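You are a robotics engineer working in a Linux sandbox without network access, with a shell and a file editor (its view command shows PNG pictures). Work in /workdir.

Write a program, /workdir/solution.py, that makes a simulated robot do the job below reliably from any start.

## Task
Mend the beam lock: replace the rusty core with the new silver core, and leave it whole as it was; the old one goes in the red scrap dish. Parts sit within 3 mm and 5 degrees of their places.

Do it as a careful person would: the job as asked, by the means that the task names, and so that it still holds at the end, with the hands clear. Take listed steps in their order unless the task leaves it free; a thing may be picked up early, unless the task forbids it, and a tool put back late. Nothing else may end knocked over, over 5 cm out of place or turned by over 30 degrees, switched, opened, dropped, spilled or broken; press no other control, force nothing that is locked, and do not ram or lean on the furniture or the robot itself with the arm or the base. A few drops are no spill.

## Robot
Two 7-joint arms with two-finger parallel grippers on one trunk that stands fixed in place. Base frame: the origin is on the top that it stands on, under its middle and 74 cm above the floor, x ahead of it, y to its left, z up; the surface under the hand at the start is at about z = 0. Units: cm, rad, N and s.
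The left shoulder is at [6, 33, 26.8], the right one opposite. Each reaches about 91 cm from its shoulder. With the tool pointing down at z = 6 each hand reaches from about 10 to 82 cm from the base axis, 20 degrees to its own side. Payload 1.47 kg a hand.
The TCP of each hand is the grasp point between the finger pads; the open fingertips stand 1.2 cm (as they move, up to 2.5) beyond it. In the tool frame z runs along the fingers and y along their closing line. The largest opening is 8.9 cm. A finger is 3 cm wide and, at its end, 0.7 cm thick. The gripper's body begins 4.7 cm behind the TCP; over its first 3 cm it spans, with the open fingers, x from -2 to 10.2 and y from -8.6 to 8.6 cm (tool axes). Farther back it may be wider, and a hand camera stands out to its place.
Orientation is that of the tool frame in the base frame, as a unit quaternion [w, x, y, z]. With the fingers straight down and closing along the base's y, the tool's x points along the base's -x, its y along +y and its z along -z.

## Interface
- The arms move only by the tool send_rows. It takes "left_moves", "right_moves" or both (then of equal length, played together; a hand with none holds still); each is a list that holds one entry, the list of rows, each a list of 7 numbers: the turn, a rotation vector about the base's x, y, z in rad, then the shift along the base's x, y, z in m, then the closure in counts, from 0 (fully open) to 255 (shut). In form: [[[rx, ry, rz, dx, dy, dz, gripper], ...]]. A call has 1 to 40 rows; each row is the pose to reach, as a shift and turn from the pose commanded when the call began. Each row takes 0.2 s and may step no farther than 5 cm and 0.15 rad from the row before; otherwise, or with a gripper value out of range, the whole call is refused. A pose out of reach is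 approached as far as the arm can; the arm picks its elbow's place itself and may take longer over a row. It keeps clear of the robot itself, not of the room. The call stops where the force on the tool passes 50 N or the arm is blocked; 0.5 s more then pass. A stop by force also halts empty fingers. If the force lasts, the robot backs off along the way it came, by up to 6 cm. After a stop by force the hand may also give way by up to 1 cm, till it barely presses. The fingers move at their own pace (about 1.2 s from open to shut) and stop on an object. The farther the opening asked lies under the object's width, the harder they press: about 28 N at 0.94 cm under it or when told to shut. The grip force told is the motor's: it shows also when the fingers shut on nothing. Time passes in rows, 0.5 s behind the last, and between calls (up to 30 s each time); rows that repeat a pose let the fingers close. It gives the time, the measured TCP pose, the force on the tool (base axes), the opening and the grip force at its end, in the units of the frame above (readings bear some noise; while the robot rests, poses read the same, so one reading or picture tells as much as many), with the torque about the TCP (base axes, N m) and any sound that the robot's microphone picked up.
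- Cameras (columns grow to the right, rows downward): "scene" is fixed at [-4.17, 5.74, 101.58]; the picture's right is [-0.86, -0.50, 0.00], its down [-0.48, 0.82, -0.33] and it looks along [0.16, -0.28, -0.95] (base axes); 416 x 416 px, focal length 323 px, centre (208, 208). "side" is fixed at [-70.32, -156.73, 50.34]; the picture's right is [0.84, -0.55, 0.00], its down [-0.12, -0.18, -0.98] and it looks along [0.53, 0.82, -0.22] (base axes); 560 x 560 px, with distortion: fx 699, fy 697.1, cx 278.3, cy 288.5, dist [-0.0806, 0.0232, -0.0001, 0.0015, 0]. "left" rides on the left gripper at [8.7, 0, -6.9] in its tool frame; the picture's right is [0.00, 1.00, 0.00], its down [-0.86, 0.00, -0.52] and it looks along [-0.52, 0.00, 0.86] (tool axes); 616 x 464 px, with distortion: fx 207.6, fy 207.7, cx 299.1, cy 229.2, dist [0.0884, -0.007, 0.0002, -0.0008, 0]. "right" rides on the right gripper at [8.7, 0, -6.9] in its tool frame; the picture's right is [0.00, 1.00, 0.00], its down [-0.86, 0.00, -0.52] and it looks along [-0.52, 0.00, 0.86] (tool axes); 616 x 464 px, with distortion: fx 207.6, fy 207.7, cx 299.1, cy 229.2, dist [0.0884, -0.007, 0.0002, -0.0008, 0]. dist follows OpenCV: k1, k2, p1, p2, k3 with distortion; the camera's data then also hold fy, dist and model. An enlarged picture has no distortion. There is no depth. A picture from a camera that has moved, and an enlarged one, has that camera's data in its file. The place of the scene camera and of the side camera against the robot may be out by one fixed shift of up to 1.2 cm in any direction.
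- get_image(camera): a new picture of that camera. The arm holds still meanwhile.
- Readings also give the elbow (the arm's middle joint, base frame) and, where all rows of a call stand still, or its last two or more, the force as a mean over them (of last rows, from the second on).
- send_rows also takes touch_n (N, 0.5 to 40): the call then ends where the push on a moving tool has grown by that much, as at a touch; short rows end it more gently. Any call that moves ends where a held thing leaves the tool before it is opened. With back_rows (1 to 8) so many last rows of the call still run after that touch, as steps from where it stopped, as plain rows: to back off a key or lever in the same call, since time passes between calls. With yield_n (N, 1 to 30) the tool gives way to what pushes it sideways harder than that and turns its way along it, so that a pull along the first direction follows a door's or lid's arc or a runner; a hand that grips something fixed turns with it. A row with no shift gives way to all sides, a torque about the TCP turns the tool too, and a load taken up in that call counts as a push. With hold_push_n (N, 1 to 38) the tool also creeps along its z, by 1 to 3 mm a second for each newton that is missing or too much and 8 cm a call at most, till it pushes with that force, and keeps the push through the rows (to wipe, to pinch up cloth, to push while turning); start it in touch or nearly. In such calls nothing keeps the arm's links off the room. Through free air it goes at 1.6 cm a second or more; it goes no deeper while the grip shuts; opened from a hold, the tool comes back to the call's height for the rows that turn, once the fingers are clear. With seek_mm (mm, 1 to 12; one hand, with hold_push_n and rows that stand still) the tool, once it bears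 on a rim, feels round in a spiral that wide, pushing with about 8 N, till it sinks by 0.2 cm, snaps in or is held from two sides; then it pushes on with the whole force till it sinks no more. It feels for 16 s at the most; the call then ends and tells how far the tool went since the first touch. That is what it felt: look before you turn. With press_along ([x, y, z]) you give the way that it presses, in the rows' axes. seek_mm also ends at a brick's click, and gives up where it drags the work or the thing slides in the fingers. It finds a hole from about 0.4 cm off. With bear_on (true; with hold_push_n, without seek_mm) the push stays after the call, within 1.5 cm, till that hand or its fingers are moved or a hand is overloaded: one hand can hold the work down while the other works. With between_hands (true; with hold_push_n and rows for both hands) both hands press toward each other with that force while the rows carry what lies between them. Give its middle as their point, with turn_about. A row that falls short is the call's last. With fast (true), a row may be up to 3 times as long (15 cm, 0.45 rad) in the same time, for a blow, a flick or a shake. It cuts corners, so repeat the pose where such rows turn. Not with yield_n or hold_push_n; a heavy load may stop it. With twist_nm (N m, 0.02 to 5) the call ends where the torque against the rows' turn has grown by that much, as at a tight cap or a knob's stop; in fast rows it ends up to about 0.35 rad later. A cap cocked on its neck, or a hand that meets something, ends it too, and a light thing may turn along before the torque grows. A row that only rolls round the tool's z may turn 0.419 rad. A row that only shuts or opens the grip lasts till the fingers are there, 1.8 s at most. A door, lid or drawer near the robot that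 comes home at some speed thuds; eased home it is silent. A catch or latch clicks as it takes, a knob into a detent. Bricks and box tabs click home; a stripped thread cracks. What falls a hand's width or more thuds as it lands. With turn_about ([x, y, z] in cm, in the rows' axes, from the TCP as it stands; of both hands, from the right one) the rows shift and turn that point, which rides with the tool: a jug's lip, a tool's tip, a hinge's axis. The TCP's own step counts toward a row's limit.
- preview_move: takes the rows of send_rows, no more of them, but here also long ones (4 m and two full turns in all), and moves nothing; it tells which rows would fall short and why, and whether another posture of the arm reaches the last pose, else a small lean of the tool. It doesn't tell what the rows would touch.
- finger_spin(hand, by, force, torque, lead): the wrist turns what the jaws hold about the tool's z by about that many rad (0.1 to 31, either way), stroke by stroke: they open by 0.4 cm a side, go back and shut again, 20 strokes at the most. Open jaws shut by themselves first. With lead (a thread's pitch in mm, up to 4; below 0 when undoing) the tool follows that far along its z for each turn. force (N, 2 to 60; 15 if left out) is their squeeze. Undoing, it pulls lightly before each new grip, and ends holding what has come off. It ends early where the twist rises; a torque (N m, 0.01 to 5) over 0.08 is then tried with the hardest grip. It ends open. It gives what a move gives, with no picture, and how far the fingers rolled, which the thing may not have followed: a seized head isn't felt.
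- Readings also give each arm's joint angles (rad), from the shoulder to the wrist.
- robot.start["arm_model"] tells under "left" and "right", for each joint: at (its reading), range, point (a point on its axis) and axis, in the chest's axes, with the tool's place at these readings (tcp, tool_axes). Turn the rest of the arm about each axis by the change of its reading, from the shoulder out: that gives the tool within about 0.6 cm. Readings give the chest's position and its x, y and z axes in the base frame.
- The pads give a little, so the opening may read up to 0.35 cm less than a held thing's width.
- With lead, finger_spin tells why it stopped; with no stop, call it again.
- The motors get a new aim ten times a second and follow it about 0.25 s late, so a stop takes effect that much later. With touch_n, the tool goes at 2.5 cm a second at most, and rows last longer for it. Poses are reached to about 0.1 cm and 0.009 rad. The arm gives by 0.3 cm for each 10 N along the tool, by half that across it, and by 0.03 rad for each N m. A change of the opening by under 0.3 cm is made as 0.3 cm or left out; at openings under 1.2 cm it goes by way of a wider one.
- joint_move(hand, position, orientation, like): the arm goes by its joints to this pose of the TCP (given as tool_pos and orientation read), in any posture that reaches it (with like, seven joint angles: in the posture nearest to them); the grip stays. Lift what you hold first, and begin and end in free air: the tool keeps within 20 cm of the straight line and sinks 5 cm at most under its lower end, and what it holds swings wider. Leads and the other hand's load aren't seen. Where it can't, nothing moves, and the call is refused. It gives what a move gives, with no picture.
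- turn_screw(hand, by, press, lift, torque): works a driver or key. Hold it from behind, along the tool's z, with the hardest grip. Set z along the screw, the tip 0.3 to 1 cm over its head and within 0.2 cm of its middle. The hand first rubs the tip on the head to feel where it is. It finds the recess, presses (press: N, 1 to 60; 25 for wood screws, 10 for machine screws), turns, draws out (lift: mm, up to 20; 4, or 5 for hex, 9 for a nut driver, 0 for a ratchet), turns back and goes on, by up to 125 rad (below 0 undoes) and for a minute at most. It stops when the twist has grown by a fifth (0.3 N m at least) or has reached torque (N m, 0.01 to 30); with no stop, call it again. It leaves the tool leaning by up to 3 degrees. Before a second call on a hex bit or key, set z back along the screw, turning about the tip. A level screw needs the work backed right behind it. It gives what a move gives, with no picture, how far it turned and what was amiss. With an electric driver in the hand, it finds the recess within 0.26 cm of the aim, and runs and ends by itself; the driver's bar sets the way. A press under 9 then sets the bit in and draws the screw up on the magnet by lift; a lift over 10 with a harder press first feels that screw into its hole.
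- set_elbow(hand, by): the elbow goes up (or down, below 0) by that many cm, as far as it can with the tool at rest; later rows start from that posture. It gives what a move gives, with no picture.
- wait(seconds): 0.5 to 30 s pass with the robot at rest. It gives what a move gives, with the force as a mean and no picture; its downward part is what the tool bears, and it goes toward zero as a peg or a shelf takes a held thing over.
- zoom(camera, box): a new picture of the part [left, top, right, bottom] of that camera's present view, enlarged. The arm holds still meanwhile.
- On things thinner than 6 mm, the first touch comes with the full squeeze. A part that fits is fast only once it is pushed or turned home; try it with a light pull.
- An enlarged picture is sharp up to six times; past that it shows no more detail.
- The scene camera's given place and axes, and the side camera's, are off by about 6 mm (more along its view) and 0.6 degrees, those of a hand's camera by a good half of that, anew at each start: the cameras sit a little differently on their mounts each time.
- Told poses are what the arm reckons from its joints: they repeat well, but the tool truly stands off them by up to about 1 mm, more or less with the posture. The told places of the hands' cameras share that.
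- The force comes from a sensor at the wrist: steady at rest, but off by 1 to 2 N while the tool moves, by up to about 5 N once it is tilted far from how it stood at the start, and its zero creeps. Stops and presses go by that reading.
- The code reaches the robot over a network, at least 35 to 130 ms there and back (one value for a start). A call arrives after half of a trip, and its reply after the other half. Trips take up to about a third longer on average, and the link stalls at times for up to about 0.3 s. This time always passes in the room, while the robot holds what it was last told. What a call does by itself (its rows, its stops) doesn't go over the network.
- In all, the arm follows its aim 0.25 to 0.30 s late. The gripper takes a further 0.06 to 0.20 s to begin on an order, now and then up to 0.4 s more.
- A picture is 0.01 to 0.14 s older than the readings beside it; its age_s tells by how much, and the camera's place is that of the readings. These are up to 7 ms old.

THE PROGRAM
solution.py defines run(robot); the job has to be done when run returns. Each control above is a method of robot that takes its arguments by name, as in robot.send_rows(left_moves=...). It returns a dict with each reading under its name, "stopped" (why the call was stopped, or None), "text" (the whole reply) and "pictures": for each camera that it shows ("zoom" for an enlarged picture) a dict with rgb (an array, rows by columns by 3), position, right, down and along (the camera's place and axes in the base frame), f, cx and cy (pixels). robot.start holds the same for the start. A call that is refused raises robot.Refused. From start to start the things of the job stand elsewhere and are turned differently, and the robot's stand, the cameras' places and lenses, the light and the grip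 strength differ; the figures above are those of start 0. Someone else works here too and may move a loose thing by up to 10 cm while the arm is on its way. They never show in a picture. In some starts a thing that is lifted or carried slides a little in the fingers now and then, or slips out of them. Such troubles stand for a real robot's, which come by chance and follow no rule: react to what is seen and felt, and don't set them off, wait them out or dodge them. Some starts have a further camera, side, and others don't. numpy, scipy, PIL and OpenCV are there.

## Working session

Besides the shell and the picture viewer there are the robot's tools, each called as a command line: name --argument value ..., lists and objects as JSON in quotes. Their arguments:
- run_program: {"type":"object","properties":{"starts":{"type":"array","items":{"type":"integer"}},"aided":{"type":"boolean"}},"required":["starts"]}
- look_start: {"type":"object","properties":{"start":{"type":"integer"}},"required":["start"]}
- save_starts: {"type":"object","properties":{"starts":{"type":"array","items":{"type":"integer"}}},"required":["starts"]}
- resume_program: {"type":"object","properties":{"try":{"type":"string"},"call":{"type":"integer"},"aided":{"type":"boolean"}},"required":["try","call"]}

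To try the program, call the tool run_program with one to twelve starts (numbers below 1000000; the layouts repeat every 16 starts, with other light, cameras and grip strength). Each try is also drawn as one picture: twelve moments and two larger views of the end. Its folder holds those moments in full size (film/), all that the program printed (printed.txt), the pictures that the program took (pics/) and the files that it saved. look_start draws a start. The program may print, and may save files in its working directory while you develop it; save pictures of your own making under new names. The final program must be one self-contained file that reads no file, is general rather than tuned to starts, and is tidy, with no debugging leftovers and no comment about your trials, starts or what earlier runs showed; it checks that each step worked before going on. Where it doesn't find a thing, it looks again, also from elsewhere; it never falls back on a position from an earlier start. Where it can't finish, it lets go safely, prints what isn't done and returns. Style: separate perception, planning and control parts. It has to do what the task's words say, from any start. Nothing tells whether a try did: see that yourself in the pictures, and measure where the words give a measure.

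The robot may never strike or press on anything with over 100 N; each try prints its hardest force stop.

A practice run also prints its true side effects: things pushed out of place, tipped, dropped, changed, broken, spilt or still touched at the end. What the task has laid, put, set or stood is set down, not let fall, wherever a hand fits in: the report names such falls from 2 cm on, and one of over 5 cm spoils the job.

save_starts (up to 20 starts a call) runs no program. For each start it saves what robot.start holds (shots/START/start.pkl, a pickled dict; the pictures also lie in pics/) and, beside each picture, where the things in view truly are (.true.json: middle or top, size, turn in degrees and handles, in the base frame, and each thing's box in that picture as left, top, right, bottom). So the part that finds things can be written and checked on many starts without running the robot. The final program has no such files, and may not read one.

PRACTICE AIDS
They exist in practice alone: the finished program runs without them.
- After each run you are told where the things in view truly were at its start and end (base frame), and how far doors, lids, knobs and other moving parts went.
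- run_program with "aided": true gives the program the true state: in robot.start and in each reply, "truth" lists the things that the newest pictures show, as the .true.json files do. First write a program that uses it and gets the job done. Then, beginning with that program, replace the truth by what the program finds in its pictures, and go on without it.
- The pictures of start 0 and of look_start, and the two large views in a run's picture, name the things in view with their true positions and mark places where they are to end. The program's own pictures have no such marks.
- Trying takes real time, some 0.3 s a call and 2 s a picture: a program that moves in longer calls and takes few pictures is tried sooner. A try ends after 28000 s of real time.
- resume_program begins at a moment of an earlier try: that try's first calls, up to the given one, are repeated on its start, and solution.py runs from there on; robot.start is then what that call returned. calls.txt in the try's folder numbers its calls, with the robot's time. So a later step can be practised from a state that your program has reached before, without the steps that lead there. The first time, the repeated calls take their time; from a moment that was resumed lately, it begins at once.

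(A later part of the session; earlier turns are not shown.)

View /workdir/dev/m.png

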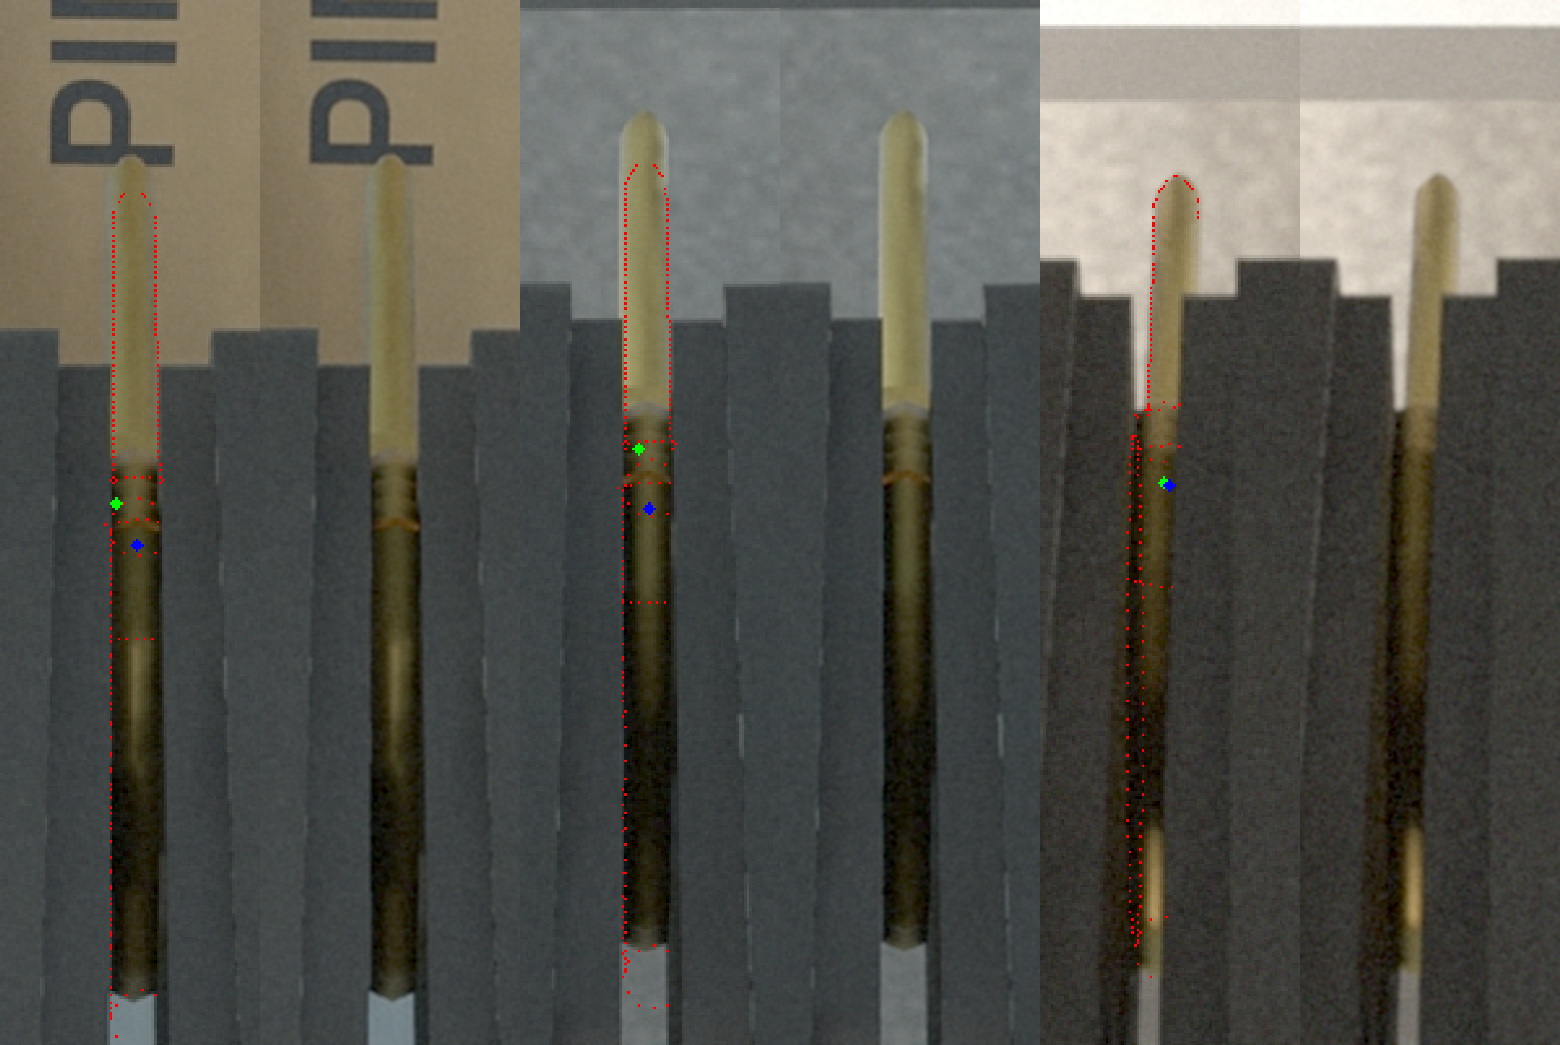

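```bash
cd /workdir; wc -l src/*.py dev/hook.py; cat dev/build.sh; cat src/a_head.py src/b1_shapes.py src/b2_models.py
```

```text
   89 src/a_head.py
  254 src/b1_shapes.py
  105 src/b2_models.py
  340 src/b3_scene.py
  457 src/c_plan.py
  254 src/d_control.py
  393 src/e_job.py
   42 dev/hook.py
 1934 total
cd /workdir; cat src/a_head.py src/b1_shapes.py src/b2_models.py src/b3_scene.py src/c_plan.py src/d_control.py src/e_job.py dev/hook.py $@ > solution.py; python -m pyflakes solution.py 2>/dev/null; python -c "import solution"
"""Replaces the rusty core of the beam lock with the new silver one.

Parts: geometry, perception, planning, control, and the job that joins them.
Lengths are in cm, angles in rad unless a name says degrees, forces in N.
"""
import contextlib
import enum
import functools
import itertools
from dataclasses import dataclass

import cv2
import numpy as np
from scipy.spatial import ConvexHull
from scipy.spatial.distance import cdist
from scipy.spatial.transform import Rotation

# =============================================================================
# Geometry
# =============================================================================

X, Y, UP = np.eye(3)
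DOWN = np.diag([-1.0, 1.0, -1.0])       # the tool with its fingers straight down
SIDES = ("left", "right")
FULL_OPENING = 8.88


class Failure(Exception):
    """A step that could not be done."""


def other_side(side):
    return SIDES[1 - SIDES.index(side)]


def unit(v):
    return np.asarray(v, float) / np.linalg.norm(v, axis=-1, keepdims=True)


def spin(axis, angle):
    """Rotation matrices about one axis, for one angle or for many."""
    return Rotation.from_rotvec(np.multiply.outer(angle, axis)).as_matrix()


def rotvec(rot):
    return Rotation.from_matrix(rot).as_rotvec()


class Pose:
    """A frame: its origin and its axes (the columns of rot)."""

    def __init__(self, pos=(0, 0, 0), rot=np.eye(3)):
        self.pos, self.rot = np.array(pos, float), np.array(rot, float)

    @staticmethod
    def level(x, y, z, yaw):
        return Pose([x, y, z], spin(UP, yaw))

    @property
    def yaw(self):
        return np.arctan2(self.rot[1, 0], self.rot[0, 0])

    def __call__(self, points):
        return np.asarray(points, float) @ self.rot.T + self.pos

    def __matmul__(self, other):
        return Pose(self(other.pos), self.rot @ other.rot)

    def inverse(self):
        return Pose(-self.pos @ self.rot, self.rot.T)

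    def local(self, points):
        return (np.asarray(points, float) - self.pos) @ self.rot

    def shifted(self, by):
        return Pose(self.pos + by, self.rot)

    def turned(self, axis, angle):
        """This frame, turned about one of its own axes."""
        return Pose(self.pos, self.rot @ spin(axis, angle))

    def gap(self, other):
        """Distance and angle to another frame."""
        return np.linalg.norm(self.pos - other.pos), np.linalg.norm(rotvec(self.rot.T @ other.rot))


def fingertip(opening):
    """How far the fingertips stand beyond the TCP at an opening."""
    return np.sqrt(5.5 ** 2 - (opening / 2 - 0.8935) ** 2) - 2.969


# =============================================================================
# Perception: shapes and their edges in a picture
# =============================================================================

def circle(radius, z, x=0.0, y=0.0):
    angles = np.arange(24) * np.pi / 12
    return np.c_[x + radius * np.cos(angles), y + radius * np.sin(angles), np.full(24, z)]


def oblong(half_x, half_y, corner, z, x=0.0, y=0.0):
    """A level rectangle with rounded corners."""
    quarter, step = np.divmod(np.arange(20), 5)
    angles = (quarter + step / 4) * np.pi / 2
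    signs = np.array([[1, 1], [-1, 1], [-1, -1], [1, -1]])[quarter]
    flat = signs * [half_x - corner, half_y - corner] + corner * np.c_[np.cos(angles), np.sin(angles)]
    return np.c_[flat + [x, y], np.full(20, z)]


def prism(top, bottom):
    """The solid under a level contour, down to a height."""
    return np.vstack([top, top * [1, 1, 0] + bottom * UP])


def cuboid(xs, ys, zs):
    return np.array(list(itertools.product(xs, ys, zs)), float)


@dataclass
class Shape:
    """Points along the edges of convex solids and along marks on them, and the solids' faces."""
    points: np.ndarray
    tangents: np.ndarray
    normals: np.ndarray     # of the two faces that meet at each point
    sharp: np.ndarray       # whether the edge shows also where it is no outline
    hulls: list

    @staticmethod
    def of(solids=(), rims=(), lines=(), spacing=0.1):
        """Solids are given by their corners, rims as level contours, lines as (from, to, one facing or two)."""
        edges, hulls = [(a, b, facings[0], facings[-1]) for a, b, *facings in lines], []
        for rim in rims:
            edges += [(a, b, UP, UP) for a, b in zip(rim, np.roll(rim, 1, 0))]
        for corners in solids:
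            hull = ConvexHull(corners)
            hulls.append(np.unique(hull.equations.round(5), axis=0))
            for face, k in itertools.product(range(len(hull.simplices)), range(3)):
                one, two = hull.equations[face, :3], hull.equations[hull.neighbors[face, k], :3]
                if face < hull.neighbors[face, k] and one @ two < 0.9999:
                    edges.append((*corners[np.delete(hull.simplices[face], k)], one, two))
        a, b, one, two = np.array(edges, float).swapaxes(0, 1)
        lengths = np.linalg.norm(b - a, axis=1)
        along = np.arange(spacing / 2, lengths.sum(), spacing)
        edge = np.searchsorted(np.cumsum(lengths), along)
        tangents = unit(b[edge] - a[edge])
        cosine = (one * two).sum(1)[edge]
        return Shape(b[edge] - tangents * (np.cumsum(lengths)[edge] - along)[:, None], tangents,
                     np.stack([one, two], 1)[edge], (cosine < 0.8) | (cosine > 0.9999), hulls)

    def at(self, pose):
        hulls = [np.c_[faces[:, :3] @ pose.rot.T, faces[:, 3] - faces[:, :3] @ (pose.pos @ pose.rot)]
                 for faces in self.hulls]
        return Shape(pose(self.points), self.tangents @ pose.rot.T, self.normals @ pose.rot.T, self.sharp, hulls)

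    def __add__(self, other):
        return Shape(np.vstack([self.points, other.points]), np.vstack([self.tangents, other.tangents]),
                     np.vstack([self.normals, other.normals]), np.r_[self.sharp, other.sharp],
                     self.hulls + other.hulls)


def hidden(points, eye, hulls):
    """Which points lie in or behind some convex solids, seen from an eye."""
    covered = np.zeros(len(points), bool)
    for faces in hulls:
        inside = -(points @ faces[:, :3].T + faces[:, 3] + 0.02)
        outward = (eye - points) @ faces[:, :3].T + 1e-9
        enters = np.where(outward < 0, inside / outward, 0).max(1, initial=0)
        covered |= enters < np.where(outward > 0, inside / outward, 1).min(1, initial=1)
    return covered


def heading(across, count):
    """Which of so many directions, over half a turn, each edge is square to."""
    return np.round(np.arctan2(across[:, 1], across[:, 0]) * count / np.pi).astype(int) % count


def balanced(evidence, across):
    """The mean evidence for some edges; the direction that is borne out worst counts for half."""
    weights = (across @ np.array([[1, 0.707, 0, -0.707], [0, 0.707, 1, 0.707]])) ** 8 + 1e-3
    return (evidence.mean(-1) + (evidence @ (weights / weights.sum(0)).astype(np.float32)).min(-1)) / 2


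class View:
    """A picture without distortion, its camera's pose, and the solids that may block its sight."""

    EDGE = 0.015    # a step in the log of the brightness, per pixel, that makes a clear edge

    def __init__(self, picture, camera, blockers=()):
        self.rgb, self.camera, self.blockers = picture["rgb"], camera, list(blockers)
        self.focal, self.centre = picture["f"], np.array([picture["cx"], picture["cy"]])
        self.size = np.array(self.rgb.shape[1::-1])
        self.levels = np.log(cv2.GaussianBlur(self.rgb.astype(np.float32), (0, 0), 0.9) + 18)

    def project(self, points):
        seen = self.camera.local(points)
        return seen[..., :2] / np.maximum(seen[..., 2:], 0.1) * self.focal + self.centre

    def scale(self, point):
        """Pixels to the cm at a point."""
        return self.focal / max(self.camera.local(point)[2], 1)

    def shows(self, points, blockers=None):
        pixels = self.project(points)
        inside = np.all((pixels > 3) & (pixels < self.size - 4), axis=1)
        inside[inside] = ~hidden(points[inside], self.camera.pos, self.blockers if blockers is None else blockers)
        return inside

    def around(self, layer, points, radius):
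        """The mean of a layer of the picture within about a radius of each point."""
        column, row = np.clip(self.project(points).round().astype(int), 0, self.size - 1).T
        width = 1 + int(2 * radius * self.scale(points.mean(0)))
        return cv2.blur(layer.astype(np.float32), (width, width))[row, column]

    def edges(self, shape, most, cell=2, sliding=False):
        """Points of a shape's edges that the picture should show, and their directions in the picture.

        Of the points that run the same way through a cell of pixels, one is kept."""
        facing = (shape.normals * (self.camera.pos - shape.points)[:, None]).sum(2) > 0
        keep = np.flatnonzero((facing[:, 0] != facing[:, 1]) | (shape.sharp & facing[:, 0]))
        keep = keep[::1 + len(keep) // (4 * most)]
        if sliding:
            keep = keep[~hidden(shape.points[keep], self.camera.pos, shape.hulls)]
        else:
            keep = keep[self.shows(shape.points[keep], shape.hulls + self.blockers)]
        points = shape.points[keep]
        pixels = self.project(points)
        across = unit((self.project(points + 1e-3 * shape.tangents[keep]) - pixels)[:, ::-1] * [1, -1] + 1e-12)
        keep = np.sort(np.unique(np.round(pixels / cell) @ [4, 1e5] + heading(across, 4), return_index=True)[1])
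        keep = keep[np.linspace(0, len(keep) - 1, min(most, len(keep))).astype(int)]
        return points[keep], across[keep]

    def clearness(self):
        """For eight directions: how clear an edge runs through each pixel."""
        dx, dy = (cv2.Sobel(self.levels, cv2.CV_32F, 1 - k, k, scale=1 / 8) for k in (0, 1))
        slopes = np.array([np.sqrt(((dx * np.cos(angle) + dy * np.sin(angle)) ** 2).mean(2))
                           for angle in np.arange(8, dtype=np.float32) * np.pi / 8])
        square = np.maximum(slopes - 1.5 * np.roll(slopes, 4, 0), 0) ** 2
        return square / (square + self.EDGE ** 2)

    def edge_maps(self, shrink):
        """For eight directions: how clear an edge lies near each pixel of the shrunk picture."""
        maps = []
        for clear in self.clearness:
            clear = cv2.dilate(clear, np.ones((1 + 2 * round(shrink / 2),) * 2))
            clear = cv2.resize(clear, None, fx=1 / shrink, fy=1 / shrink, interpolation=cv2.INTER_AREA)
            maps.append(np.pad((clear + cv2.dilate(clear, np.ones((3, 3)))) / 2, 1, constant_values=0.25))
        return np.array(maps)

    def nearest_edges(self, pixels, across, reach):
        """Looks square to each expected edge. Gives the offset of the likeliest one and its clearness."""
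        offsets = np.arange(-np.ceil(2 * reach) - 2, np.ceil(2 * reach) + 3)
        samples = (pixels[:, None, None] + offsets[:, None, None] * across[:, None, None]
                   + np.arange(-2, 3)[:, None] * (across[:, ::-1] * [1, -1])[:, None, None])
        samples = samples.reshape(len(pixels), -1, 2).astype(np.float32)
        profile = cv2.remap(self.levels, samples, None, cv2.INTER_LINEAR, borderMode=cv2.BORDER_REPLICATE)
        profile = profile.reshape(len(pixels), len(offsets), 5, 3).mean(2)
        slope = np.linalg.norm(profile[:, 2:] - profile[:, :-2], axis=2) / (2 * 3 ** 0.5)
        before, middle, after = slope[:, :-2], slope[:, 1:-1], slope[:, 2:]
        peaks = offsets[2:-2] + 0.5 * (before - after) / np.minimum(before - 2 * middle + after, -1e-9)
        clear = np.where((middle >= before) & (middle > after), middle ** 2 / (middle ** 2 + self.EDGE ** 2), 0)
        best = (clear * np.exp(-0.5 * (peaks / reach) ** 2)).argmax(1)
        rows = np.arange(len(pixels))
        return np.clip(peaks[rows, best], offsets[0], offsets[-1]), clear[rows, best]

    def support(self, shape):
        """The share of a shape's edges that the picture bears out."""
        points, across = self.edges(shape, 600)
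        if len(points) < 8:
            return 0.0
        miss, clear = self.nearest_edges(self.project(points), across, 1.5)
        return balanced(clear * np.exp(-0.5 * (miss / 1.5) ** 2), across)


def nudged(pose, pivot, change):
    """A pose after a shift and a turn, both given in a pivot's frame."""
    return pivot @ Pose(change[:3], Rotation.from_rotvec(change[3:]).as_matrix()) @ pivot.inverse() @ pose


def search(view, shape, guesses, shifts, step, count):
    """Slides some guesses of a shape's pose by many shifts. Gives the best few poses that differ."""
    middle = guesses[0](shape.points.mean(0)) + shifts.mean(0)
    shrink = max(1.05, 0.5 * step * view.scale(middle))
    maps = view.edge_maps(shrink)
    _, height, width = maps.shape
    # Shifts are taken in patches, within which the shape shows the same edges.
    patch = np.round((shifts - shifts.mean(0)) / (0.3 * np.linalg.norm(middle - view.camera.pos))) @ [1, 1e2, 1e4]
    found = []
    for guess, some in itertools.product(guesses, [shifts[patch == k] for k in np.unique(patch)]):
        points, across = view.edges(shape.at(guess.shifted(some.mean(0))), 150, 2 * shrink, np.ptp(shifts, axis=0).max() > 5)
        if len(points) < 12:
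            continue
        x, y, z = (view.camera.local(points - some.mean(0)).T[:, None].astype(np.float32)
                   + (some @ view.camera.rot).T[:, :, None].astype(np.float32))
        zoom, (left, top) = np.float32(view.focal / shrink) / np.maximum(z, 0.1), (view.centre + 0.5) / shrink + 1
        column = np.clip(x * zoom + np.float32(left), 0, width - 1).astype(np.int32)
        row = np.clip(y * zoom + np.float32(top), 0, height - 1).astype(np.int32)
        scores = balanced(maps.ravel()[(heading(across, 8) * height + row) * width + column], across)
        found.append((scores.max(), guess.shifted(some[scores.argmax()])))
    best, probes = [], shape.points[::1 + len(shape.points) // 200]
    for score, pose in sorted(found, key=lambda entry: -entry[0]):
        if len(best) < count and all(cdist(pose(probes), old(probes)).min(1).max() > 3 * step for old in best):
            best.append(pose)
            pose.score = score
    return best


def fit(sights, guess, pivot, doubts, reach, start=None):
    """Moves a pose until the edges of its shapes meet those in their views, given as (view, shape).

    Doubts tell how far the guess may be off along and about the pivot's axes; reach is how far the
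    start may be off, in cm. Gives the pose and its support."""
    doubts = np.array(doubts, float)
    off = pivot.inverse() @ (start or guess) @ guess.inverse() @ pivot
    change = np.r_[off.pos, rotvec(off.rot)]
    for share in (1, 0.7, 0.5, 0.35, 0.25, 0.15, 0.1, 0):
        pose, rows, misses, weights = nudged(guess, pivot, change), [], [], []
        for view, shape in sights:
            points, across = view.edges(shape.at(pose), 400)
            if len(points) < 8:
                continue
            pixels = view.project(points)
            width = max(share * reach * view.scale(points.mean(0)), 1.3)
            miss, clear = view.nearest_edges(pixels, across, width)
            moved = [view.project(nudged(guess, pivot, change + 1e-4 * axis)(pose.local(points))) for axis in np.eye(6)]
            rows.append(((np.array(moved) - pixels) * across).sum(2).T * doubts / 1e-4 / (0.5 * width))
            misses.append(miss / (0.5 * width))
            weights.append(clear * min(1, 50 / len(points)))
        if not rows:
            return guess, 0.0
        rows, misses, weights, stride = np.vstack(rows), np.concatenate(misses), np.concatenate(weights), np.zeros(6)
        for _ in range(4):
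            trusted = rows.T * weights / (1 + (misses - rows @ stride) ** 2 / 2)
            stride = np.linalg.solve(trusted @ rows + np.eye(6), trusted @ misses - change / (doubts + 1e-9))
        change = change + stride * doubts
    pose = nudged(guess, pivot, change)
    return pose, np.mean([view.support(shape.at(pose)) for view, shape in sights])


def grid(reach, step, axes=(X, Y)):
    """Shifts along two axes, out to a reach."""
    line = step * np.arange(-np.ceil(reach / step), np.ceil(reach / step) + 1)
    return np.array(list(itertools.product(line, line))) @ np.array(axes)


# =============================================================================
# Perception: what the things look like
# =============================================================================

def slab(half_thickness, *profile):
    """The edges of a flat piece that stands in the x-z plane, from its half widths at some heights."""
    contour = np.array([[-x, 0, z] for x, z in profile[::-1]] + [[x, 0, z] for x, z in profile])
    normals, half = unit(np.cross(np.diff(contour, axis=0), Y)), half_thickness * Y
    return ([(a + s * half, b + s * half, s * Y, normal) for a, b, normal in zip(contour, contour[1:], normals) for s in (-1, 1)]
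            + [(a - half, a + half, one, two) for a, one, two in zip(contour[1:], normals, normals[1:])])


def hoop(radius, wire, z):
    """A ring of wire that stands in the x-z plane."""
    around, over = (angles.ravel() for angles in np.meshgrid(np.arange(96) * np.pi / 48, np.arange(12) * np.pi / 6))

    def normal(around, over):
        return np.c_[np.cos(over) * np.cos(around), np.sin(over), np.cos(over) * np.sin(around)]

    points = radius * normal(around, 0 * over) + wire * normal(around, over) + z * UP
    along, across = (Shape(points, unit(np.cross(*pair)), np.stack(pair, 1), np.zeros(len(points), bool), [])
                     for pair in [(normal(around, over - 0.26), normal(around, over + 0.26)),
                                  (normal(around - 0.033, over + 0.01), normal(around + 0.033, over + 0.01))])
    return along + across


def turned_part(*profile):
    """A round solid about the z axis, from its radii at some heights."""
    return np.vstack([circle(radius, z) for radius, z in profile])


HOUSING = prism(oblong(2.8, 4.7, 0.7, 7.5), 4.7)
BEAM_SHAPE = Shape.of([prism(oblong(19.8, 5.45, 0.8, 3.6), 1.0), HOUSING], spacing=0.4)

HOUSING_SHAPE = Shape.of(
    [HOUSING]
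    + [prism(oblong(1.3, 1.4, 0.2, 7.7, y=y), 7.5) for y in (-2.8, 2.8)]
    + [np.vstack([prism(circle(0.3, 8.25, x, -3), 7.7), circle(0.2, 8.35, x, -3)]) for x in (-0.8, 0.8)],
    [circle(0.22, 7.7, y=2.8), circle(0.72, 7.5)])

PLATE_SHAPE = Shape.of(
    [prism(oblong(1.68, 4.18, 0.6, 0.78), 0)],
    [circle(0.86, 0.8), circle(0.22, 0.8, y=2.8), circle(0.4, 0.8, -0.8, -3), circle(0.4, 0.8, 0.8, -3)])
PLATE_SHAPE += Shape.of(
    rims=[circle(0.86, 0.0), circle(0.22, 0.0, y=2.8), circle(0.4, 0.0, -0.8, -3), circle(0.4, 0.0, 0.8, -3)]).at(Pose(rot=DOWN))

CORE_BARREL = Shape.of(
    [turned_part((0.45, 0), (0.61, 0.15), (0.61, 0.41)), turned_part((0.61, 0.55), (0.61, 2.2)),
     turned_part((0.93, 2.2), (0.93, 2.39)), turned_part((0.74, 2.4), (0.74, 3.12), (0.67, 3.2))], spacing=0.06)

WAFER = np.array([[-0.21, 0.61, 0], [0.21, 0.61, 0], [0.21, 0.61, 0.09], [-0.21, 0.61, 0.09]])

CORE_SHAPE = CORE_BARREL + Shape.of(
    [cuboid((0.55 * s, 0.94 * s), (-0.15, 0.15), (1.92, 2.2)) for s in (-1, 1)], [oblong(0.42, 0.13, 0.01, 3.2)],
    [(*WAFER[[k - 1, k]] * [1, s, 1] + z * UP, s * Y)
     for s in (-1, 1) for z in (0.745, 0.995, 1.245, 1.495) for k in range(4)], spacing=0.06)

KEY_SHAPE = Shape.of(
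    [np.vstack([cuboid((inset - x, x - inset), (-y, y), (4 - z + inset, 4 + z - inset))
                for x, z in ((0.68, 1.28), (1.18, 0.78)) for inset, y in ((0.0, 0.18), (0.03, 0.27), (0.1, 0.3))])],
    lines=slab(0.1, (0.12, 0.0), (0.35, 0.25), (0.26, 0.52), (0.34, 0.82), (0.25, 1.1), (0.31, 1.42), (0.25, 1.7),
               (0.35, 2.0), (0.35, 2.35), (0.65, 2.35), (0.65, 2.7)), spacing=0.04)

PIN_SHAPE = Shape.of(
    [turned_part((0.05, 0.0), (0.1, 0.15), (0.1, 2.3)), turned_part((0.36, 2.3), (0.36, 2.55))],
    spacing=0.04) + hoop(0.95, 0.115, 3.58)

STAND_BLOCKS = [(1.6, 1.2, 2.3, 3.4, -2.0), (1.0, 1.0, 2.3, 3.4, 3.0), (1.6, 1.6, 2.1, -3.2, -2.0)]

STAND_SHAPE = (
    Shape.of([prism(oblong(6.47, 5.47, 0.1, 0.87), 0)], spacing=0.3)
    + Shape.of([prism(oblong(a, b, 0.2, top, x, y), 0.9) for a, b, top, x, y in STAND_BLOCKS],
               [oblong(0.45, 0.18, 0.01, 2.3, 3.4, -2), circle(0.25, 2.3, 3.4, 3), circle(0.7, 2.1, -3.2, -2)]))

DISH_SHAPE = Shape.of(rims=[oblong(6.42, 4.95, 1.0, 2.97)], spacing=0.2)

# The leaflet's sheet leans back from its lower edge. Its lower half is looked for, with the lines between its panels.
SHEET = Pose(rot=spin(X, -0.47))
LEAFLET_SHAPE = Shape.of(
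    lines=[(SHEET([x, 0, 0.9]), SHEET([x, 0, 14.5]), SHEET(-Y)) for x in (-21.0, -10.0, 5.0, 21.0)]
    + [(SHEET([-20.0, 0, z]), SHEET([20.0, 0, z]), SHEET(-Y)) for z in (0.1, 14.5)], spacing=0.3)


def finger_lines(opening):
    """Edges of the two fingers that stand out against the background, in the tool frame."""
    tip, lines = fingertip(opening), []
    for s in (-1, 1):
        inner, outer = s * opening / 2, s * (opening / 2 + 0.694)
        lines += [([-1.437, inner, tip - 2.7], [-1.437, inner, tip - 0.5], X),
                  ([-1.1, inner, tip - 0.189], [1.1, inner, tip - 0.189], X),
                  ([1.62, outer, tip - 0.9], [1.62, outer, tip - 0.35], X),
                  ([1.57, outer - s * 0.12, tip - 0.255], [1.57, outer - s * 0.38, tip - 0.255], X)]
    return Shape.of(lines=lines, spacing=0.05)


def gripper_shape(opening):
    """Solids that cover the gripper, in the tool frame."""
    half, tip, solids = opening / 2, fingertip(opening), [cuboid((-2.5, 3.2), (-5, 5), (-14, -4.2))]
    for s in (-1, 1):
        solids += [cuboid((-1.55, 1.7), (s * (half - 0.03), s * (half + 0.8)), (tip - 5.5, tip - 0.15)),
                   np.vstack([cuboid((-1.6, 1.7), (s * (half + 0.2), s * (half + 1.8)), [tip - 2.2]),
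                              cuboid((-1.9, 1.9), (s * 1.0, s * (4.5 + 0.6 * half)), [-5])])]
    return Shape.of(solids, spacing=50)
```

```bash
cd /workdir; cat src/b3_scene.py
```

```text
# =============================================================================
# Perception: the things of the job, and where they are
# =============================================================================

def box(middle, half, frame=Pose()):
    return frame @ Pose(middle), np.array(half, float)


def lying(height, slope, roll=0.0):
    """The pose of a part on its side, with its tip at a height and its head toward +x."""
    return Pose([0, 0, height], spin(Y, np.pi / 2 - slope) @ spin(UP, np.pi / 2 + roll))


def from_above(height, yaw):
    """The two ways for the tool to take an upright part, in the part's frame."""
    return [Pose([0, 0, height], spin(UP, yaw + half_turn) @ DOWN) for half_turn in (0, np.pi)]


@dataclass(eq=False)
class Thing:
    name: str
    shape: Shape                # seen from near
    boxes: list                 # what the arms keep clear of
    size: float                 # the radius of the part of it that is looked at
    spot: tuple                 # the middle of that part
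    outline: Shape = None       # seen from afar, where that differs
    colour: object = None       # a test of (red, green, blue) that holds around its spot
    yaws: tuple = (0, 2 * np.pi)    # how it may be turned
    base: object = None         # the thing or hand that carries it
    local: Pose = None          # its pose there, or in the room; None while it isn't known
    trace: np.ndarray = None    # where it was when it went missing

    @property
    def pose(self):
        return self.base.pose @ self.local if self.base else self.local

    def put(self, pose, base=None):
        self.base, self.local = base, pose

    def lose(self):
        self.trace = self.pose.pos
        self.put(None)


@dataclass(eq=False)
class Socket:
    """A hole that takes a part."""
    base: Thing
    seats: list                 # the part's poses in it
    depth: float                # how far the part goes in
    lean: float = 0             # how far it may lean there
    snaps: bool = False


@dataclass(eq=False)
class Part(Thing):
    """A part of the lock. Its frame has its origin at its lower end, and z up when it is fitted."""
    length: float = 0
    width: float = 0            # between the pads
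    grips: list = ()
    home: Socket = None         # in the lock
    berth: Socket = None        # in the stand
    rests: list = ()            # how it may lie on level ground
    stem: tuple = None          # where (the most z) and how wide it is held while the other hand takes its head
    play: tuple = ()            # how far it may turn in the fingers, about the tool's axes
    round: bool = False         # whether its head can be gripped from all sides

    @property
    def upright(self):
        return self.pose.rot[2, 2] > 0.9

    @property
    def balls(self):
        return [[*point, 0.5] for point in self.shape.points[::40]]


def either_way(*place):
    return [Pose(place), Pose(place).turned(UP, np.pi)]


class Scene:
    """What is known of the things on the table."""

    def __init__(self):
        self.lock = lock = Thing(
            "beam lock", HOUSING_SHAPE, [box([0, 0, 2.4], [19.8, 5.5, 2.4]), box([0, 0, 3.85], [2.8, 4.7, 3.85]),
                                         box([14.5, 0, 4.2], [4, 5, 4.2])], 6.0, (0, 0, 8), BEAM_SHAPE)
        self.stand = stand = Thing(
            "stand", STAND_SHAPE, [box([0, 0, 0.45], [6.5, 5.5, 0.45])]
            + [box([x, y, top / 2], [a, b, top / 2]) for a, b, top, x, y in STAND_BLOCKS], 8.5, (0, 1, 0.9),
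            colour=lambda r, g, b: (r > 1.25 * b) & (r < 1.8 * g))
        self.dish = Thing(
            "scrap dish", DISH_SHAPE, [box([0, 0, 0.2], [6.5, 5, 0.2])]
            + [box([6.3 * s, 0, 1.5], [0.2, 5, 1.5]) for s in (-1, 1)]
            + [box([0, 4.8 * s, 1.5], [6.5, 0.2, 1.5]) for s in (-1, 1)], 9.5, (0, 0, 1.5),
            colour=lambda r, g, b: r > 1.6 * g)
        self.leaflet = Thing(
            "leaflet", LEAFLET_SHAPE, [box([0, 3, 15], [21, 3, 15.5], SHEET), box([0, 12, 4], [21, 8, 4])],
            24.0, (0, 2, 4), yaws=(-2.6, -0.5))
        self.key = Part(
            "key", KEY_SHAPE, [box([0, 0, 2.65], [1.2, 0.5, 2.65])], 4.0, (0, 0, 4.1),
            colour=lambda r, g, b: b > 1.35 * r, length=5.3, width=0.6, grips=from_above(5.55, 0),
            home=Socket(lock, [Pose([0, 0, 6.15])], 2.35), berth=Socket(stand, either_way(3.4, -2, 0.9), 1.4, 0.2),
            rests=[lying(0.3, 0)], stem=(2.2, 0.68), play=(0.015, 0.05, 0.01))
        self.pin = Part(
            "ring pin", PIN_SHAPE, [box([0, 0, 2.35], [1.1, 0.4, 2.35])], 3.6, (0, 0, 2.4),
            length=4.7, width=0.24, grips=from_above(5.4, 0),
            home=Socket(lock, [Pose([0, 2.8, 6.2])], 2.3), berth=Socket(stand, either_way(3.4, 3, 0.9), 1.4, 0.2),
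            rests=[lying(0.66, -0.12), lying(0.1, 0.11)], stem=(1.9, 0.24), play=(0.02, 0.05, 0.02))
        self.plate = Part(
            "plate", PLATE_SHAPE, [box([0, 0, 0.4], [1.7, 4.2, 0.4])], 6.0, (0, 0, 0.8),
            length=0.8, width=3.4, grips=from_above(2.57, np.pi / 2),
            home=Socket(lock, [Pose([0, 0, 7.7])], 0.8, snaps=True),
            rests=[Pose()], play=(0.02, 0.06, 0.01))
        self.old_core = self.core("rusty core", lambda r, g, b: r > 1.3 * b)
        self.new_core = self.core("new core", lambda r, g, b: r < 1.5 * b)
        self.things = [self.lock, self.stand, self.dish, self.leaflet,
                       self.key, self.pin, self.plate, self.old_core, self.new_core]
        for part in (self.key, self.pin, self.plate, self.old_core):
            part.put(part.home.seats[0], lock)

    def core(self, name, colour):
        return Part(
            name, CORE_SHAPE, [box([0, 0, 1.6], [0.95, 0.95, 1.6])], 3.0, (0, 0, 2.4), CORE_BARREL, colour,
            length=3.2, width=1.48, grips=from_above(5.04, np.pi / 2),
            home=Socket(self.lock, either_way(0, 0, 5.3), 2.2, snaps=True),
            rests=[lying(0.6, 0.164), Pose()], stem=(1.55, 1.2), play=(0.02, 0.06, 0.06), round=True)

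    def known(self):
        return [thing for thing in self.things
                if thing.local is not None and (thing.base is None or thing.base.pose is not None)]

    def standing(self, but=None):
        """The known things that no hand holds."""
        return [thing for thing in self.known() if thing is not but and thing.base in (None, *self.things)]

    def ground(self, points, but=None):
        """The height of what a thing would lie on at each point."""
        heights = np.zeros(len(points))
        for thing in self.standing(but):
            if thing in (self.lock, self.stand, self.dish) or (thing is self.plate and thing.base):
                for frame, half in thing.boxes:
                    frame = thing.pose @ frame
                    over = np.all(np.abs(frame.local(points)[:, :2]) < half[:2], axis=1)
                    heights[over] = np.maximum(heights[over], frame.pos[2] + half[2])
        return heights


def best_of(fits, near=None):
    """Of some poses with their supports, the one that is borne out best; a small move from a pose is preferred."""
    return max(fits, key=lambda entry: entry[1] - (0.1 * sum(near.gap(entry[0])) if near else 0), default=(near, 0))


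class Eyes:
    """Finds things with the hands' cameras, and enters them in the scene."""

    MOUNT = Pose([8.67, 0, -6.9], spin(Y, -np.radians(31.16)) @ spin(UP, np.pi / 2))
    SURE = 0.52     # the share of a shape's edges that a picture has to bear out
    LIKELY = 0.4    # the same, for a thing that is expected at its place

    def __init__(self, robot, scene):
        self.robot, self.scene = robot, scene
        self.mounts = {side: self.MOUNT for side in SIDES}

    # ---- pictures

    def picture(self, hand, point, radius):
        """An enlarged picture of what lies within a radius of a point, and the tool's pose with it."""
        lens = self.robot.start["pictures"][hand.side]
        frame = np.array(lens["rgb"].shape[1::-1])
        seen = (hand.pose @ self.mounts[hand.side]).local(point)
        ray = seen[:2] / max(seen[2], 1)
        half = np.clip(lens["f"] * radius / max(seen[2], 1), frame[0] / 12, frame[0] / 2) * frame / frame[0]
        middle = lens["f"] * ray * (1 + lens["dist"][0] * min(ray @ ray, 2)) + [lens["cx"], lens["cy"]]
        middle = np.clip(middle, half, frame - half)
        corners = [int(round(value)) for value in np.r_[middle - half, middle + half]]
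        picture = self.robot.zoom(camera=hand.side, box=corners)["pictures"]["zoom"]
        axes = Rotation.from_matrix(np.c_[picture["right"], picture["down"], picture["along"]]).as_matrix()
        return picture, Pose(hand.pose.pos, axes @ self.MOUNT.rot.T)

    def view(self, hand, point, radius, subjects=()):
        """A view in which the grippers and all things but the subjects may block the sight."""
        picture, tool = self.picture(hand, point, radius)
        shapes = [gripper_shape(one.opening).at(one.pose) for one in (hand, hand.other)]
        shapes += [thing.shape.at(thing.pose) for thing in self.scene.known() if thing not in subjects]
        return View(picture, tool @ self.mounts[hand.side], [hull for shape in shapes for hull in shape.hulls])

    def finger_sights(self, hand):
        """Views of the two fingers at their present opening, in the tool frame."""
        tips = [[0, s * hand.opening / 2, fingertip(hand.opening) - 0.8] for s in (-1, 1)]
        tips = tips if hand.opening > 2 else [np.mean(tips, 0)]
        return [(View(self.picture(hand, hand.pose(tip), 3.2)[0], self.MOUNT), finger_lines(hand.opening))
                for tip in tips]

    def calibrate(self, side, sights):
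        """Finds how a camera sits on its hand from where it sees the fingers. Tells whether it could."""
        pose, support = best_of(
            fit(sights, Pose(), self.MOUNT, [0.3] * 3 + [0.008] * 3, 0.2, start.shifted(depth * self.MOUNT.rot[:, 2]))
            for start in search(*sights[-1], [Pose()], grid(1.0, 0.06, self.MOUNT.rot.T[:2]), 0.06, 1)
            for depth in (0, -0.5, 0.5))
        log('  calibrated', side, support, (pose.inverse() @ self.MOUNT).pos - self.MOUNT.pos)
        if support > self.SURE:
            self.mounts[side] = pose.inverse() @ self.MOUNT
        return support > self.SURE

    # ---- things that stand or lie on the table

    def whole(self, thing):
        """The thing with the parts that are fitted to it, and their shape."""
        if isinstance(thing, Part):
            return [thing], thing.outline or thing.shape
        fitted = [part for part in self.scene.things if part.base is thing is self.scene.lock]
        return [thing, *fitted], sum((part.shape.at(part.local) for part in fitted), thing.shape)

    def refine(self, view, thing, guess, reach):
        """The pose near a guess that fits a view best, and its support."""
        shape, middle = self.whole(thing)[1], guess(np.multiply(thing.spot, 0.6))
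        pivot, step = Pose(middle, spin(UP, np.arctan2(guess.rot[1, 2], guess.rot[0, 2]))), thing.size / 50
        loose = isinstance(thing, Part)
        turns = [nudged(guess, pivot, [0, 0, 0, 0, 0, angle]) for angle in np.arange(-3, 4) * (0.06 if loose else 0.03)]
        raised = loose and guess.pos[2] > 2
        doubts = [0.5, 0.5, 0.3 if raised else 0.04, 0.1 * raised, 0.15 * raised + 0.02 * loose, 0.1]
        return best_of(fit([(view, shape)], start, pivot, doubts, 2 * step)
                       for start in search(view, shape, turns, grid(reach, step), step, 2))

    def locate(self, hand, thing, at=None):
        """Measures a thing that should be about where it was. Tells whether it is there."""
        point = thing.pose(thing.spot if at is None else at)
        view = self.view(hand, point, thing.size, self.whole(thing)[0])
        pose, support = self.refine(view, thing, thing.pose, 1.3)
        note('locate', hand, thing, view, pose, support)
        if support > self.SURE:
            thing.put(pose)
        return support > self.SURE

    def candidates(self, view, thing, rest, point, radius):
        """The likeliest poses of a thing that rests in a given way within a radius of a point."""
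        loose, shape = isinstance(thing, Part), thing.outline or thing.shape
        step = max(0.2, thing.size / 25, radius / 55)
        shifts = grid(radius, step) + [point[0], point[1], 0]
        if loose:
            shifts[:, 2] = self.scene.ground(shifts, thing)
        rest = rest.shifted(rest(thing.spot) * [-1, -1, 0])
        spots = shifts + rest(thing.spot)
        likely = view.shows(spots, []) & (shifts[:, 0] > 0)
        if thing.colour:
            likely &= view.around(thing.colour(*np.moveaxis(view.rgb + 4.0, 2, 0)), spots, thing.size / 6) > 0.4
        if loose:
            likely &= view.around(view.clearness.max(0), spots, thing.size / 2) > 0.06
            for other in self.scene.standing(thing):
                if isinstance(other, Part) and other.base is None:
                    likely &= np.linalg.norm(spots - other.pose(other.spot), axis=1) > 1.2
        apart = np.clip(1.5 * step / np.linalg.norm(rest(shape.points)[:, :2], axis=1).max(), 0.065, 0.5)
        turns = [Pose.level(0, 0, 0, yaw) @ rest for yaw in np.arange(*thing.yaws, apart)]
        return search(view, shape, turns, shifts[likely], step, 3) if likely.any() else []

    def discover(self, hand, thing, point, radius):
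        """Looks for a thing, turned any way, within a radius of a point. Tells whether it is there."""
        subjects, shape = self.whole(thing)
        view = self.view(hand, point, 1.2 * radius + thing.size / 2, subjects)
        fits, near = [], None
        for rest in thing.rests if isinstance(thing, Part) else [Pose()]:
            for guess in self.candidates(view, thing, rest, point, radius):
                if best_of(fits)[1] > self.SURE + 0.15 and np.linalg.norm(guess(thing.spot) - near) > 1.5:
                    break
                if near is None or np.linalg.norm(guess(thing.spot) - near) > 1.5:
                    near = guess(thing.spot)
                    close = self.view(hand, near, 1.4 * thing.size, subjects)
                for half_turn in (0, np.pi) if thing in (self.scene.lock, self.scene.plate) else (0,):
                    pose, support = self.refine(close, thing, guess.turned(UP, half_turn), max(0.6, thing.size / 8))
                    if pose:
                        fits.append((pose, support * min(1, close.shows(pose(shape.points[::5])).mean() / 0.7)))
                        note(f'discover {guess.score:.2f}', hand, thing, close, *fits[-1])
        pose, support = best_of(fits)
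        if support > self.SURE:
            thing.put(pose)
        return support > self.SURE

    def is_bare(self, hand, pose, half):
        """Tells whether a patch of the table shows no edges."""
        view = self.view(hand, pose.pos, 1.3 * max(half))
        points = pose(grid(1, 0.05) * [*half, 0])
        points = points[view.shows(points)]
        busy = (view.around(view.edge_maps(3).max(0).repeat(3, 0).repeat(3, 1), points, 0) > 0.75).mean()
        log('  bare', busy, view.index)
        return busy < 0.05

    # ---- parts in a hand or in a socket

    def match(self, view, part, guess, pivot, doubts, turns, shifts):
        """Fits a part near a guess, starting from the best of some turns about a pivot and some shifts."""
        shape = part.outline or part.shape
        starts = search(view, shape, [nudged(guess, pivot, np.r_[0, 0, 0, turn]) for turn in turns], shifts, 0.06, 3)
        pose, support = best_of((fit([(view, shape)], guess, pivot, doubts, 0.12, start)
                                 for start in [guess, *starts]), guess)
        if part.round:
            rolls = [pose.turned(UP, roll) for roll in np.arange(-16, 16) * np.pi / 32]
            pose, support = best_of(fit([(view, part.shape)], start, start, [0.01] * 3 + [0.003, 0.003, 0.1], 0.1)
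                                    for start in [pose, *search(view, part.shape, rolls, np.zeros((1, 3)), 0.04, 3)])
        return pose, support

    def measure_hold(self, hand, sure_of_height):
        """Measures how the held part sits in the fingers. Tells whether it is seen there.

        A shift along the line of sight hardly shows: the part is taken to have kept its height, or else its lean."""
        part = hand.part
        view = self.view(hand, part.pose([0, 0, 0.45 * part.length]), 0.9 * part.size, [part])
        doubts = [0.3, 0.04, 0.012, *part.play] if sure_of_height else [0.012, 0.04, 0.4, *np.multiply(part.play, [1, 0.15, 1])]
        pose, support = self.match(view, part, part.pose, hand.pose @ Pose([0, 0, 1.5]), doubts,
                                   np.outer(np.arange(-8, 9) * 0.04, Y), grid(0.9, 0.06, hand.pose.rot.T[[0, 2]]))
        note('hold', hand, part, view, pose, support)
        if support > self.LIKELY:
            part.put(hand.pose.inverse() @ pose, hand)
        return support > self.LIKELY

    def measure_offer(self, hand, part):
        """Measures the part that the other hand holds out, head first. Tells whether it is seen."""
        view = self.view(hand, part.pose([0, 0, 0.7 * part.length]), part.size, [part])
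        pose, support = self.match(view, part, part.pose, part.pose @ Pose([0, 0, part.length / 2]),
                                   [0.2, 0.2, 0.1, 0.04, 0.04, 0.1], np.outer(np.arange(-4, 5) * 0.1, UP),
                                   grid(0.8, 0.06, part.pose.rot.T[:2]))
        note('offer', hand, part, view, pose, support)
        if support > self.LIKELY:
            part.put(part.base.pose.inverse() @ pose, part.base)
        return support > self.LIKELY

    def measure_seat(self, hand, part, socket, seat):
        """Measures a part that may stand in a socket, fully in or not. Tells whether it is there."""
        guess = socket.base.pose @ seat
        view = self.view(hand, guess([0, 0, 0.75 * part.length]), part.size, [part])
        turns = grid(socket.lean, 0.05)
        pose, support = self.match(view, part, guess, guess @ Pose([0, 0, socket.depth / 2]),
                                   [0.03, 0.03, 0.05 if socket.lean else 0.3, *[0.02 + socket.lean] * 3], turns,
                                   np.outer(np.arange(-0.06, 0.2 if socket.lean else socket.depth, 0.06), UP))
        note('seat', hand, part, view, pose, support)
        if support > self.LIKELY:
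            part.put(socket.base.pose.inverse() @ pose, socket.base)
        return support > self.LIKELY
```

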